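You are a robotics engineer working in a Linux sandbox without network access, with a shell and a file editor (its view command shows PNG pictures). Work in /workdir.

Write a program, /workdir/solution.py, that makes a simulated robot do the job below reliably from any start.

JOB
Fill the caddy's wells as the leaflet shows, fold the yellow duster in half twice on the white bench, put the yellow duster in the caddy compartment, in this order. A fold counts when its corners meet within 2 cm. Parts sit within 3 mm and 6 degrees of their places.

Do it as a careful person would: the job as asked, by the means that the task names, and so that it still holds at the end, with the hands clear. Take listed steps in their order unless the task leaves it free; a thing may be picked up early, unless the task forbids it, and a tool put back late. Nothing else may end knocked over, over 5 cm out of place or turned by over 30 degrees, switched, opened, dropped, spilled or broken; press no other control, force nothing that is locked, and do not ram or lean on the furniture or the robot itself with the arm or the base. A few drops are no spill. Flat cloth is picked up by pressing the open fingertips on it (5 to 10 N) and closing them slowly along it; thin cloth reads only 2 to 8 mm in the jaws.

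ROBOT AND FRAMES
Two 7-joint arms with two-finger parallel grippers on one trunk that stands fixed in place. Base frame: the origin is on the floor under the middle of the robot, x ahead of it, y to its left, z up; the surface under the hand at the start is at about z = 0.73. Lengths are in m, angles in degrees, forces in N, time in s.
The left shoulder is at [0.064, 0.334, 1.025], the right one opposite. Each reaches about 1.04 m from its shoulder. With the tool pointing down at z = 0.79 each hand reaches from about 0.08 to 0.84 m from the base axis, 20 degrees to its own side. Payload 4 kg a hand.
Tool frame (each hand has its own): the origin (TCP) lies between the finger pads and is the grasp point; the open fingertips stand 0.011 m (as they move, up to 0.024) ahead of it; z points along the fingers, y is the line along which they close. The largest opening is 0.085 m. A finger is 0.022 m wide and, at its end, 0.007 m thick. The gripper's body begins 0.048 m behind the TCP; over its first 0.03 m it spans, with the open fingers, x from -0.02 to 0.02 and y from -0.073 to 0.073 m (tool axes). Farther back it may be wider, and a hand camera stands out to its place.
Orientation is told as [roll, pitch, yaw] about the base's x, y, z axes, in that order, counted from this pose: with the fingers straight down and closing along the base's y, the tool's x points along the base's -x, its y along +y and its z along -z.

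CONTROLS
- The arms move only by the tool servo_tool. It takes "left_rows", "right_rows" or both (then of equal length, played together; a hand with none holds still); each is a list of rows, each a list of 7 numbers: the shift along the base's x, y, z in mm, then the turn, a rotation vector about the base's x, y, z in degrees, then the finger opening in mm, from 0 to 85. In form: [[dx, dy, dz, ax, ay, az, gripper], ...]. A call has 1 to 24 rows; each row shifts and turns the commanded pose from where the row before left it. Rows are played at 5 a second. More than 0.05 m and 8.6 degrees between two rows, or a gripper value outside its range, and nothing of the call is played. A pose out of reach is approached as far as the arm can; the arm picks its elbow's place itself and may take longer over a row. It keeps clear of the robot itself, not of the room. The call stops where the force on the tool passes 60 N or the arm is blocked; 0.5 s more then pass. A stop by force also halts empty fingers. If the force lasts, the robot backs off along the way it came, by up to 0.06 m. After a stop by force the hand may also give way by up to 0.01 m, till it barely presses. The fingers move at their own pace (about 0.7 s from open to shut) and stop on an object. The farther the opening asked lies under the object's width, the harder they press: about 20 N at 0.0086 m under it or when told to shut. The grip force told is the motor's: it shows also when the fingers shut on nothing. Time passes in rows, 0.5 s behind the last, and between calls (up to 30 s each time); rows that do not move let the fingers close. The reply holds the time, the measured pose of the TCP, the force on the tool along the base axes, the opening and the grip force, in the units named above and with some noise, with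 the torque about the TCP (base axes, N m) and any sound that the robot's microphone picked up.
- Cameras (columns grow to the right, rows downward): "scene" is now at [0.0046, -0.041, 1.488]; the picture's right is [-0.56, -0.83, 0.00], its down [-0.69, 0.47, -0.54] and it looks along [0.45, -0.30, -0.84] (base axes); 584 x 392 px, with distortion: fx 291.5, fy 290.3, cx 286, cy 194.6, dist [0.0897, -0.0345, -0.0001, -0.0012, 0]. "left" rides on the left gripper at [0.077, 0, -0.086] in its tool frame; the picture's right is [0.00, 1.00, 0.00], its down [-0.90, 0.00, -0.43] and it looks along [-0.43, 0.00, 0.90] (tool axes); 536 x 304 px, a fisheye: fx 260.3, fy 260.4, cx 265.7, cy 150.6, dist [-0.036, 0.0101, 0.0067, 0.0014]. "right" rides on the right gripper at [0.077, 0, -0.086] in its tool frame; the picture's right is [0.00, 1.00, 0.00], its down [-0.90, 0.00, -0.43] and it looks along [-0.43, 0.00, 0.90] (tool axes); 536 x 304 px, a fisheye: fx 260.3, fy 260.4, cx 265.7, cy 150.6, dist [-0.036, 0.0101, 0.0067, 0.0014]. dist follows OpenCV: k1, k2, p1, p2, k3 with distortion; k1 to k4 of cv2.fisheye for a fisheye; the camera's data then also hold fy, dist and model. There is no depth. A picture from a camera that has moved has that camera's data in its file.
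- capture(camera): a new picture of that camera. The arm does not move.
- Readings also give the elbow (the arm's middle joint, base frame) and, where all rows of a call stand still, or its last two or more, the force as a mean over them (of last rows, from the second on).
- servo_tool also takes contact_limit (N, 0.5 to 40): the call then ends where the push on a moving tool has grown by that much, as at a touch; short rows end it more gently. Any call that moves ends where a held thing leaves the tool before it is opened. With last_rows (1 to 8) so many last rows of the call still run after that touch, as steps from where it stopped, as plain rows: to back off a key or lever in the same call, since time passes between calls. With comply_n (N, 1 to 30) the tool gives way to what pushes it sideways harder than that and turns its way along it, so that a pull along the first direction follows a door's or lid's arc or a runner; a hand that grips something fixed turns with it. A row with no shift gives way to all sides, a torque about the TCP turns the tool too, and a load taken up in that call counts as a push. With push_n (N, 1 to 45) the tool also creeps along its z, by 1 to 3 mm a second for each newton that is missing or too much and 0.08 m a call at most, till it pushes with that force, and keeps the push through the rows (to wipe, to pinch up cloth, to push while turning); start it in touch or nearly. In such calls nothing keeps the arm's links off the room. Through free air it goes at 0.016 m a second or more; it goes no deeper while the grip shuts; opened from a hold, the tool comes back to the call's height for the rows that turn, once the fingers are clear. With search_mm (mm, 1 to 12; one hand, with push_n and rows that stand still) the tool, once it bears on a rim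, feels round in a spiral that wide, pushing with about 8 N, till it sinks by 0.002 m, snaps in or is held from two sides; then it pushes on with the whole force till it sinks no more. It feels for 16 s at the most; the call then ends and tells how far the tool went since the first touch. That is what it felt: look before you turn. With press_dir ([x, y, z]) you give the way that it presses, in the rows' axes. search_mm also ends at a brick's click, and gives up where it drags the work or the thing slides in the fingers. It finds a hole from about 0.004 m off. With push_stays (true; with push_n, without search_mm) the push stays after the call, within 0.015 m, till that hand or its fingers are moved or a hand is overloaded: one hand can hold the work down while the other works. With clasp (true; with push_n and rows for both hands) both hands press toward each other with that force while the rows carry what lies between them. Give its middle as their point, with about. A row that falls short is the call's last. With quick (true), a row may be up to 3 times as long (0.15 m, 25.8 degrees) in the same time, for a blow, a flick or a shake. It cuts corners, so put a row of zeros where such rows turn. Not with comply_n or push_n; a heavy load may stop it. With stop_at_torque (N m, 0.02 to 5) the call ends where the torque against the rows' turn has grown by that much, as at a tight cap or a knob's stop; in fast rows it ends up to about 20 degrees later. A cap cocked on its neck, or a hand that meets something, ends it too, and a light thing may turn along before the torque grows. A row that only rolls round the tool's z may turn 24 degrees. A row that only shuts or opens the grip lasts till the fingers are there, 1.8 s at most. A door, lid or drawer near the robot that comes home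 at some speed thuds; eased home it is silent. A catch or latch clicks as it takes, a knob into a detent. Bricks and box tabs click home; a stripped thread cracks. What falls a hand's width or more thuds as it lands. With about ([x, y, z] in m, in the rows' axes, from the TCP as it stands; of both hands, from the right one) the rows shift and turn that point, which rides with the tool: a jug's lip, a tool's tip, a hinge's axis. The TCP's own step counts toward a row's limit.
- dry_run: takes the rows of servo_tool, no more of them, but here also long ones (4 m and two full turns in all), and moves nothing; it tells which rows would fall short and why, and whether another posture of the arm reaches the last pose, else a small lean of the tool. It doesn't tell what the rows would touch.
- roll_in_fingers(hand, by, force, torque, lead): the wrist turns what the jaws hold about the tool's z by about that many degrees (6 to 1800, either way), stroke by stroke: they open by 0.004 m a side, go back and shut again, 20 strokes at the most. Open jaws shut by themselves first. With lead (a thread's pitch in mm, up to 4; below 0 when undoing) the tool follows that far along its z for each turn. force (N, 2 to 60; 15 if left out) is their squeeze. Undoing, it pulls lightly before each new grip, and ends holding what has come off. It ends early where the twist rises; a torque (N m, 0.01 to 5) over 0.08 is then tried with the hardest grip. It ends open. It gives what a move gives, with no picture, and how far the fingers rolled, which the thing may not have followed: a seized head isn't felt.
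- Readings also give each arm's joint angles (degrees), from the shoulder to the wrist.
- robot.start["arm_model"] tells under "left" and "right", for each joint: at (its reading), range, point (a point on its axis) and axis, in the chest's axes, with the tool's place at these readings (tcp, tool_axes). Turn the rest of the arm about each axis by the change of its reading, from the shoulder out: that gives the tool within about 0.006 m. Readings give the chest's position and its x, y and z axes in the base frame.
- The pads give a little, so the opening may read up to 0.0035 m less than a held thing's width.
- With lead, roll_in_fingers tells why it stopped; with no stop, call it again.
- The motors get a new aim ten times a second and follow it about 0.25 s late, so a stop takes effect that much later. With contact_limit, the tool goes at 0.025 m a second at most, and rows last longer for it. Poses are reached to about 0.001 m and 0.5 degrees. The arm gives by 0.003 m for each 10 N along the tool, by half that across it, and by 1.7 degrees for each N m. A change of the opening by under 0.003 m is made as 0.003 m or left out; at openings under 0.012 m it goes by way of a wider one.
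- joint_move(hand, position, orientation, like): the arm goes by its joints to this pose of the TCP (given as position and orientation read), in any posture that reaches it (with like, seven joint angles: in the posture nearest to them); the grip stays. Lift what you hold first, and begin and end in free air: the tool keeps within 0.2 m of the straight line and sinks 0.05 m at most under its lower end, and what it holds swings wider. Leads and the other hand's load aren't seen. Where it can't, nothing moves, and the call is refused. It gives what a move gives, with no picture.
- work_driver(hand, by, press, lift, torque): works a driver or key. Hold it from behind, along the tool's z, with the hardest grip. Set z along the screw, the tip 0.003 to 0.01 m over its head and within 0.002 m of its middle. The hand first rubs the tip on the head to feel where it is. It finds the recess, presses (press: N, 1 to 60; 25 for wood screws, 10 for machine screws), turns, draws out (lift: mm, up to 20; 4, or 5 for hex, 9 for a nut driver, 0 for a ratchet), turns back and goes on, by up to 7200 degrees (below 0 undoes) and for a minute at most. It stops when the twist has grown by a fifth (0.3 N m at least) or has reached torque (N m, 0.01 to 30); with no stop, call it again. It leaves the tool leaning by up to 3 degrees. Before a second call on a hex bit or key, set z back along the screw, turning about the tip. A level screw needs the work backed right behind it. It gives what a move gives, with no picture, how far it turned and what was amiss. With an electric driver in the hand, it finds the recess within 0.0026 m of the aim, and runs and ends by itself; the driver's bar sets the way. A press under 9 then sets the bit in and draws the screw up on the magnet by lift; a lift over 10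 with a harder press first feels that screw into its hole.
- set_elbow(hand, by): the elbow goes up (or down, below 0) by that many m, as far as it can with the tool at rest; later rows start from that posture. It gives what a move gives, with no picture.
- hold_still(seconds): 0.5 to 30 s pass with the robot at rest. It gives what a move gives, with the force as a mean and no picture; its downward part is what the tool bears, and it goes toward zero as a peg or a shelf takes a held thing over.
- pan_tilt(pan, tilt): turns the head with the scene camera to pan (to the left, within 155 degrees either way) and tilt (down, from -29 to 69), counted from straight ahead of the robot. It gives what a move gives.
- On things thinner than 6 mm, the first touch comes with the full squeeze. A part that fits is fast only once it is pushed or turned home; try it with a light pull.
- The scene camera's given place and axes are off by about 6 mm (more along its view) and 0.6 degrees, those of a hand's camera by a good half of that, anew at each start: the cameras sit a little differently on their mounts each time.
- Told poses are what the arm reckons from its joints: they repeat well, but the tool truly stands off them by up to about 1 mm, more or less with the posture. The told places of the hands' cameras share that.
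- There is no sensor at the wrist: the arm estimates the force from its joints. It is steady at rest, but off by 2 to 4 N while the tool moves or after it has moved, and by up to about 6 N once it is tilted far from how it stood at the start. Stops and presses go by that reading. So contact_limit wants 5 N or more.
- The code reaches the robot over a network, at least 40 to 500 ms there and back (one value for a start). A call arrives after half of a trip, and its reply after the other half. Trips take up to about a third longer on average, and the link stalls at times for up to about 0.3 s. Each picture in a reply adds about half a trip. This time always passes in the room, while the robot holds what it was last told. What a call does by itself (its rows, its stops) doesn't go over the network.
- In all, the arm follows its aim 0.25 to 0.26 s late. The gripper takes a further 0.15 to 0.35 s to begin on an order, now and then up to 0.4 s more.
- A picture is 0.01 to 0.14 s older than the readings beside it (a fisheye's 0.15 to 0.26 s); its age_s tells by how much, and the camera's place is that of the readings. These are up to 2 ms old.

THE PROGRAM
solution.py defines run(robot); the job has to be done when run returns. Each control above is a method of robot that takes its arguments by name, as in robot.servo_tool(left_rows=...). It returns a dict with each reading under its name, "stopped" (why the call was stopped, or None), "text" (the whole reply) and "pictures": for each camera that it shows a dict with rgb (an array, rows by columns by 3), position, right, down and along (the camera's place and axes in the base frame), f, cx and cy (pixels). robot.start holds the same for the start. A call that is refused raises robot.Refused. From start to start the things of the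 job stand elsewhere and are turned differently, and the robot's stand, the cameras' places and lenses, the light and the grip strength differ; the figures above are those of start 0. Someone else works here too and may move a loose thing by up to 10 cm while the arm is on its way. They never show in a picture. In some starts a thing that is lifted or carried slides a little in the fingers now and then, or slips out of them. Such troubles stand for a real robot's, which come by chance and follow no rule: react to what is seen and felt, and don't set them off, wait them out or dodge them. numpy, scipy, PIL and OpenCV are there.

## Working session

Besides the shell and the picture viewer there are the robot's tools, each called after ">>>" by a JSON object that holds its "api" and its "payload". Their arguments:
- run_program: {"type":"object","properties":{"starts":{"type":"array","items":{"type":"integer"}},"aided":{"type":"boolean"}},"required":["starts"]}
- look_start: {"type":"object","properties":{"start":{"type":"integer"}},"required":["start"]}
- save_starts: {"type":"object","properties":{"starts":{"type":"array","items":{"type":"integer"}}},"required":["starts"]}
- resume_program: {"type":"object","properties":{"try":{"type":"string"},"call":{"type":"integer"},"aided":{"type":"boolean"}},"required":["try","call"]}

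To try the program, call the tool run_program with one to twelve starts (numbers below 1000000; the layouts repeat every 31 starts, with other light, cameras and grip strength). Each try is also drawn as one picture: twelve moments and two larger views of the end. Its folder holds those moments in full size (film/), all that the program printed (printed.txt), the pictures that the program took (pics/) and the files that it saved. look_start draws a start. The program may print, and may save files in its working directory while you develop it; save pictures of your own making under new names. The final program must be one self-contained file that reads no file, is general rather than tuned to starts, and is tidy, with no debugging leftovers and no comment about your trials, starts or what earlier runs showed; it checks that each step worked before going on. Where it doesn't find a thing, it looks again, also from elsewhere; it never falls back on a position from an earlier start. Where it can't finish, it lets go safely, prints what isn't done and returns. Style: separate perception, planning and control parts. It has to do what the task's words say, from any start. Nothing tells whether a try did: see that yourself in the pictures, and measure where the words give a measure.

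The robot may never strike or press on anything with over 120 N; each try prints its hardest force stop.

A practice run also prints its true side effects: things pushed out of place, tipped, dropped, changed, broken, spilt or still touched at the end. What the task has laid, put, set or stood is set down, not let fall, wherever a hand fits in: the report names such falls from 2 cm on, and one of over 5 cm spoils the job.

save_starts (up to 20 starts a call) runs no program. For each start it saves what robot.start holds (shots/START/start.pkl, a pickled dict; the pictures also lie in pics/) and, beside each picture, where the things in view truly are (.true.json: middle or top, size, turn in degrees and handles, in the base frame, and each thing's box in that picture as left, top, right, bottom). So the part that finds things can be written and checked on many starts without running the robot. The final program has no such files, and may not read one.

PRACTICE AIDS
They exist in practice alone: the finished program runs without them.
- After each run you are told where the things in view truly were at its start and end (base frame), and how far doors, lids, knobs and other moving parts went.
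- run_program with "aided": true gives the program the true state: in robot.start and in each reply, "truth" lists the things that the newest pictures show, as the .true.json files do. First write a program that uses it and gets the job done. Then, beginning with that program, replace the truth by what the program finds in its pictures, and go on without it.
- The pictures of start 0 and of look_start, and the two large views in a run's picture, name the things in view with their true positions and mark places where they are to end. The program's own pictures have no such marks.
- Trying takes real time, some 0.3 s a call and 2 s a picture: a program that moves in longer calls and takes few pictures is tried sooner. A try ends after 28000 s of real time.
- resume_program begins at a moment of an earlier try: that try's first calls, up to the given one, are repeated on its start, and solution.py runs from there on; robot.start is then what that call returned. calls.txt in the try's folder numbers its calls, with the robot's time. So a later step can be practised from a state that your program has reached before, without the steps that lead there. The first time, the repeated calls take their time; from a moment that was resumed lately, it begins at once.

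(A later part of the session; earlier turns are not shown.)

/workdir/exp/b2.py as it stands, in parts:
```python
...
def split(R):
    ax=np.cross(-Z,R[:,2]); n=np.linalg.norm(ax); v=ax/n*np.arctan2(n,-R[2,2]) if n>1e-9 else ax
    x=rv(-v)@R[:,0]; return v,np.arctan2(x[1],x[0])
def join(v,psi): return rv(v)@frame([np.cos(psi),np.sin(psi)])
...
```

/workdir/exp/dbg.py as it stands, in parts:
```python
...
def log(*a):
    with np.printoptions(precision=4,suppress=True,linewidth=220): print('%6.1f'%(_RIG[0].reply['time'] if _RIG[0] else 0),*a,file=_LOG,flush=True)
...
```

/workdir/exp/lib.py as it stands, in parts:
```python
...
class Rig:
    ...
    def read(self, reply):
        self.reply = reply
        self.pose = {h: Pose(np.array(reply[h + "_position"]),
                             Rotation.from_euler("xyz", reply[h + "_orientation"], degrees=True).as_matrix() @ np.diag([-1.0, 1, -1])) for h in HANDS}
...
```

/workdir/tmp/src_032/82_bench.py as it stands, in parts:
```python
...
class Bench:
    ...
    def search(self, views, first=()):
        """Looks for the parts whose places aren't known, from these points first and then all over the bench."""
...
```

```bash
cd /workdir && python3 - <<'P'
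import re,glob,numpy as np
for d in sorted(glob.glob('runs/033_start*'),key=lambda d:int(d.split('start')[1])):
    L=open(d+'/log.txt').read().replace('np.float64','').split('\n'); tw=False; o=[]
    for i,l in enumerate(L):
        if 'REL twisted' in l: tw=True
        m=re.search(r'REL (dragged|pushed) (.*) max (\d+)',l)
        if m and tw and 'FIND' in L[i-1]:
            c=np.array([[int(x) for x in g.split()] for g in re.findall(r'\((.*?)\)',m[2])])
            s=np.array([[int(x) for x in g] for g in re.findall(r'\((-?\d+) (-?\d+)\)',L[i-1])])
            t=c[:,0].mean(); ov=-300-t
            if ov>5: o.append('ov %.0f near%+.0f far%+.0f mid%+.0f y%+.0f'%(ov,s[[0,3],0].mean()-t,s[1:3,0].mean()-t-124,s[:,0].mean()-t-62,s[3,1]-c[:,1].max()))
    print(d[9:],' | '.join(o))
P
grep -h "DRAGGED" -A3 runs/033_start{2,13,19,28}/log.txt | grep -E "SHORT BY" ; cat src/50_scene.py | sed -n 1,143p
```

```text
start0 ov 24 near+4 far+1 mid+2 y-2
start1 ov 8 near-6 far-6 mid-6 y-1 | ov 8 near-7 far-7 mid-7 y-1 | ov 8 near-6 far-7 mid-7 y+0
start2 ov 19 near+4 far+3 mid+4 y+1 | ov 22 near+3 far+1 mid+2 y-1
start3 ov 12 near-6 far-6 mid-6 y+0
start5 ov 9 near-6 far-7 mid-6 y+1 | ov 12 near-8 far-6 mid-7 y+0
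start6 
start10 ov 20 near-1 far-3 mid-2 y-1
start12 ov 6 near-8 far-9 mid-8 y+1 | ov 8 near-8 far-10 mid-8 y-1 | ov 8 near-8 far-10 mid-9 y-1
start13 ov 19 near-0 far-1 mid-0 y+0
start17 ov 24 near+3 far-4 mid-0 y-5
start19 ov 22 near+6 far+6 mid+6 y+0 | ov 23 near+5 far+4 mid+4 y+0
start28 ov 19 near-3 far-3 mid-3 y+0
 278.0 SHORT BY 7
 280.2 SHORT BY 6
 333.7 SHORT BY 0
# --------------------------------------------------------------------------------------
# Perception: bench, leaflet and caddy
# --------------------------------------------------------------------------------------

ROBOT = upright(0.0, 0.0, 0.0, 0.0)


def bench_rim():
    """The bench's left, near and right edges."""
    a, b, c, d = rectangle((-BENCH_DEPTH / 2, BENCH_DEPTH / 2 - 0.08), (-BENCH_WIDTH / 2, BENCH_WIDTH / 2))
    return joined([segment(c, d, 50), segment(d, a, 70), segment(a, b, 50)])


def refine_bench(views, bench, reaches=(5, 3, 2)):
    def model(v):
        return [placed_outline(view, upright(v[0], v[1], BENCH_TOP, v[2]), bench_rim(), (-1, -1, -1)) for view in views]

    x, y, yaw = fit_outlines(model, [*bench.p[:2], heading(bench.R[:, 0])], (0.01, 0.01, 0.03), reaches).values
    return upright(x, y, BENCH_TOP, yaw)


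def find_bench(views):
    grid = Grid(ROBOT, (-0.2, 1.4), (-1.1, 1.1), 0.008)
    whiteness = grid.paint(views, [np.clip(view.colour.min(axis=2), 0.4, 0.9) for view in views], BENCH_TOP, 0.5)
    marks = contrast_marks(bench_rim(), 0.016)
    score, middle, yaw = grid.best({yaw: grid.match(whiteness, *marks, yaw) for yaw in np.radians(np.arange(-90, 91, 2))})
    return refine_bench(views, upright(*middle[:2], BENCH_TOP, yaw)) if score > 0.12 else None


def caddy_outlines(view, caddy, empty):
    """The caddy's top edges, with the rims of the wells that are empty."""
    hollows = [circle(WELLS[k].centre, WELLS[k].radius, 40) for k in empty] + [polygon(rectangle(*COMPARTMENT), 15)]
    return [placed_outline(view, caddy, joined(hollows), WOOD), placed_outline(view, caddy, polygon(rectangle(*CADDY_TOP_FACE), 20))]


def refine_caddy(views, caddy, empty, reaches=(6, 3, 2, 2)):
    def model(v):
        return [line for view in views for line in caddy_outlines(view, upright(v[0], v[1], CADDY_TOP, v[2]), empty)]

    fit = fit_outlines(model, [*caddy.p[:2], heading(caddy.R[:, 0])], (0.005, 0.005, 0.03), reaches)
    return upright(*fit.values[:2], CADDY_TOP, fit.values[2]), fit


def calibrate(views, caddy, empty):
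    """The caddy's pose and the camera's place on its mount, from views with the hand turned different ways."""
    def model(v):
        return [line for view in views for line in caddy_outlines(view.mounted(v[4:]), upright(*v[:4]), empty)]

    fit = fit_outlines(model, [*caddy.p[:2], CADDY_TOP, heading(caddy.R[:, 0])] + [0.0] * 6,
                       [0.004, 0.004, 0.0004, 0.02] + [0.003] * 3 + [0.006] * 3, (8, 6, 4, 3, 2, 2))
    return upright(*fit.values[:2], CADDY_TOP, fit.values[3]), fit


def find_caddy(views, bench, before=None):
    """The wooden square on the bench, turned so that its dark wells lie at its back, or much as it was before."""
    grid = Grid(bench, (-0.45, 0.35), (-0.5, 0.5), 0.004)
    wood = grid.paint(views, [likeness(view.colour, WOOD) for view in views], CADDY_TOP)
    squares = [polygon(rectangle((-half, half), (-half, half)), 30)[0] for half in (0.03, 0.07, 0.113, 0.13, 0.15)]
    weights = np.repeat([0.25, 0.25, 0.5, -0.5, -0.25], 120) / 120
    score, middle, yaw = grid.best({yaw: grid.match(wood, np.concatenate(squares), weights, yaw)
                                    for yaw in np.radians(np.arange(0, 90, 3))})
    if score < 0.25:
        return None
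    yaws = yaw + np.arange(4) * np.pi / 2
    if before is not None:
        return upright(*middle[:2], CADDY_TOP, max(yaws, key=lambda yaw: along(yaw) @ before.R[:, 0]))
    grid = Grid(upright(*middle, yaw), (-0.14, 0.14), (-0.14, 0.14), 0.002)
    darkness = -grid.paint(views, [np.clip(view.colour[..., 0], 0.45, 0.85) for view in views], CADDY_TOP, 0.7)
    marks = contrast_marks(joined(circle(well.centre, well.radius - 0.002, 24) for well in WELLS), 0.006)
    near = length(grid.local) < 0.015
    _, middle, yaw = grid.best({yaw: grid.match(darkness, *marks, yaw) * near for yaw in yaws})
    return upright(*middle[:2], CADDY_TOP, yaw)


def caddy_box(caddy):
    return place(caddy, joined(polygon(rectangle(*CADDY_TOP_FACE, z), 8) for z in (0.0, BOARD_TOP - CADDY_TOP))[0])


def find_board(views, bench, caddy):
    """The bluish board that the caddy stands on."""
    views = [view.without([caddy_box(caddy)]) for view in views]
    grid = Grid(Pose(caddy.p, bench.R), (-0.36, 0.36), (-0.33, 0.33), 0.004)
    blueness = [np.clip((view.colour[..., 2] / (view.colour[..., 0] + 0.02) - 1.07) / 0.05, -1, 1) for view in views]
    layer = grid.paint(views, blueness, BOARD_TOP)
    marks = lattice(*(np.arange(low + 0.002, high, 0.004) for low, high in BOARD), 0.0).reshape(-1, 3)
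    _, middle, yaw = grid.best({yaw: grid.match(layer, marks, np.ones(len(marks)), yaw) - 1e6 * (length(grid.local) > 0.16)
                                for yaw in heading(bench.R[:, 0]) + np.radians(np.arange(-16, 17, 2))})

    def model(v):
        return [placed_outline(view, upright(v[0], v[1], BOARD_TOP, v[2]), polygon(rectangle(*BOARD), 40), WHITE) for view in views]

    x, y, yaw = fit_outlines(model, [*middle[:2], yaw], (0.004, 0.004, 0.02), (6, 4, 3)).values
    return upright(x, y, BOARD_TOP, yaw)


def on_leaflet(left, up):
    """Points of the leaflet's face in its frame, whose origin is the middle of its foot."""
    left, up = np.broadcast_arrays(left, up)
    return np.stack([up * np.sin(LEAFLET_LEAN), left, up * np.cos(LEAFLET_LEAN)], axis=-1)


def plan_rim():
    corners = rectangle((-0.5, 0.5), (-0.5, 0.5)) * PLAN_SIDE
    return polygon(on_leaflet(PLAN_CENTRE[0] + corners[:, 1], PLAN_CENTRE[1] + corners[:, 0]), 12)


def refine_leaflet(views, leaflet):
    def model(v):
        return [placed_outline(view, upright(v[0], v[1], BENCH_TOP, v[2]), plan_rim(), WHITE) for view in views]

    x, y, yaw = fit_outlines(model, [*leaflet.p[:2], heading(leaflet.R[:, 0])], (0.01, 0.01, 0.01), (8, 5, 3, 2)).values
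    return upright(x, y, BENCH_TOP, yaw)


def find_leaflet(views, bench):
    """The leaflet, by the brown square on it that shows the filled caddy from above."""
    spots = place(bench, lattice(np.arange(-0.02, 0.2, 0.006), np.arange(-0.15, 0.2, 0.006), 0.0))
    ring = polygon(rectangle((-1, 1), (-1, 1)), 5)[0] * PLAN_SIDE / 2
    total = np.zeros(spots.shape[:2])
    for view in views:
        brown = likeness(view.colour, PLAN_BROWN, 0.15)
        for scale, weight in ((0.4, 0.5), (0.85, 0.5), (1.2, -1.0)):
            marks = on_leaflet(PLAN_CENTRE[0] + scale * ring[:, 1], PLAN_CENTRE[1] + scale * ring[:, 0]) @ bench.R.T
            values, shown = view.sample(brown, spots[:, :, None] + marks)
            total += weight * (values * shown).mean(axis=2)
    if total.max() < 0.3:
        return None
    return refine_leaflet(views, Pose(spots[np.unravel_index(np.argmax(total), total.shape)], bench.R))


def read_plan(views, leaflet):
    """The parts in the order of the wells, from their tops in the leaflet's view from above; None if unclear."""
    spots = np.array([circle(well.centre, well.radius / 3, 8)[0] for well in WELLS]) * PLAN_SIDE / CADDY_SIDE
    points = place(leaflet, on_leaflet(PLAN_CENTRE[0] + spots[..., 1], PLAN_CENTRE[1] + spots[..., 0]))
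    seen = [view.sample(view.colour, points) for view in sorted(views, key=lambda view: length(view.camera.p - points[2, 0]))]
    seen = [np.median(colours, axis=1) for colours, shown in seen if shown.all()][:3]
    if not seen:
        return None
    tops = tint([colour_of(part, height_of(part)) for part in PARTS])
    unlike = length((tint(np.mean(seen, axis=0))[:, None] - tops) * [0.3, 1.0, 1.0])
    misfit = np.array([[radius_of(part, 0.01) > well.radius for part in PARTS] for well in WELLS])
    wells, order = optimize.linear_sum_assignment(unlike + 10 * misfit)
    return [PARTS[k] for k in order] if unlike[wells, order].max() < 0.6 else None
```

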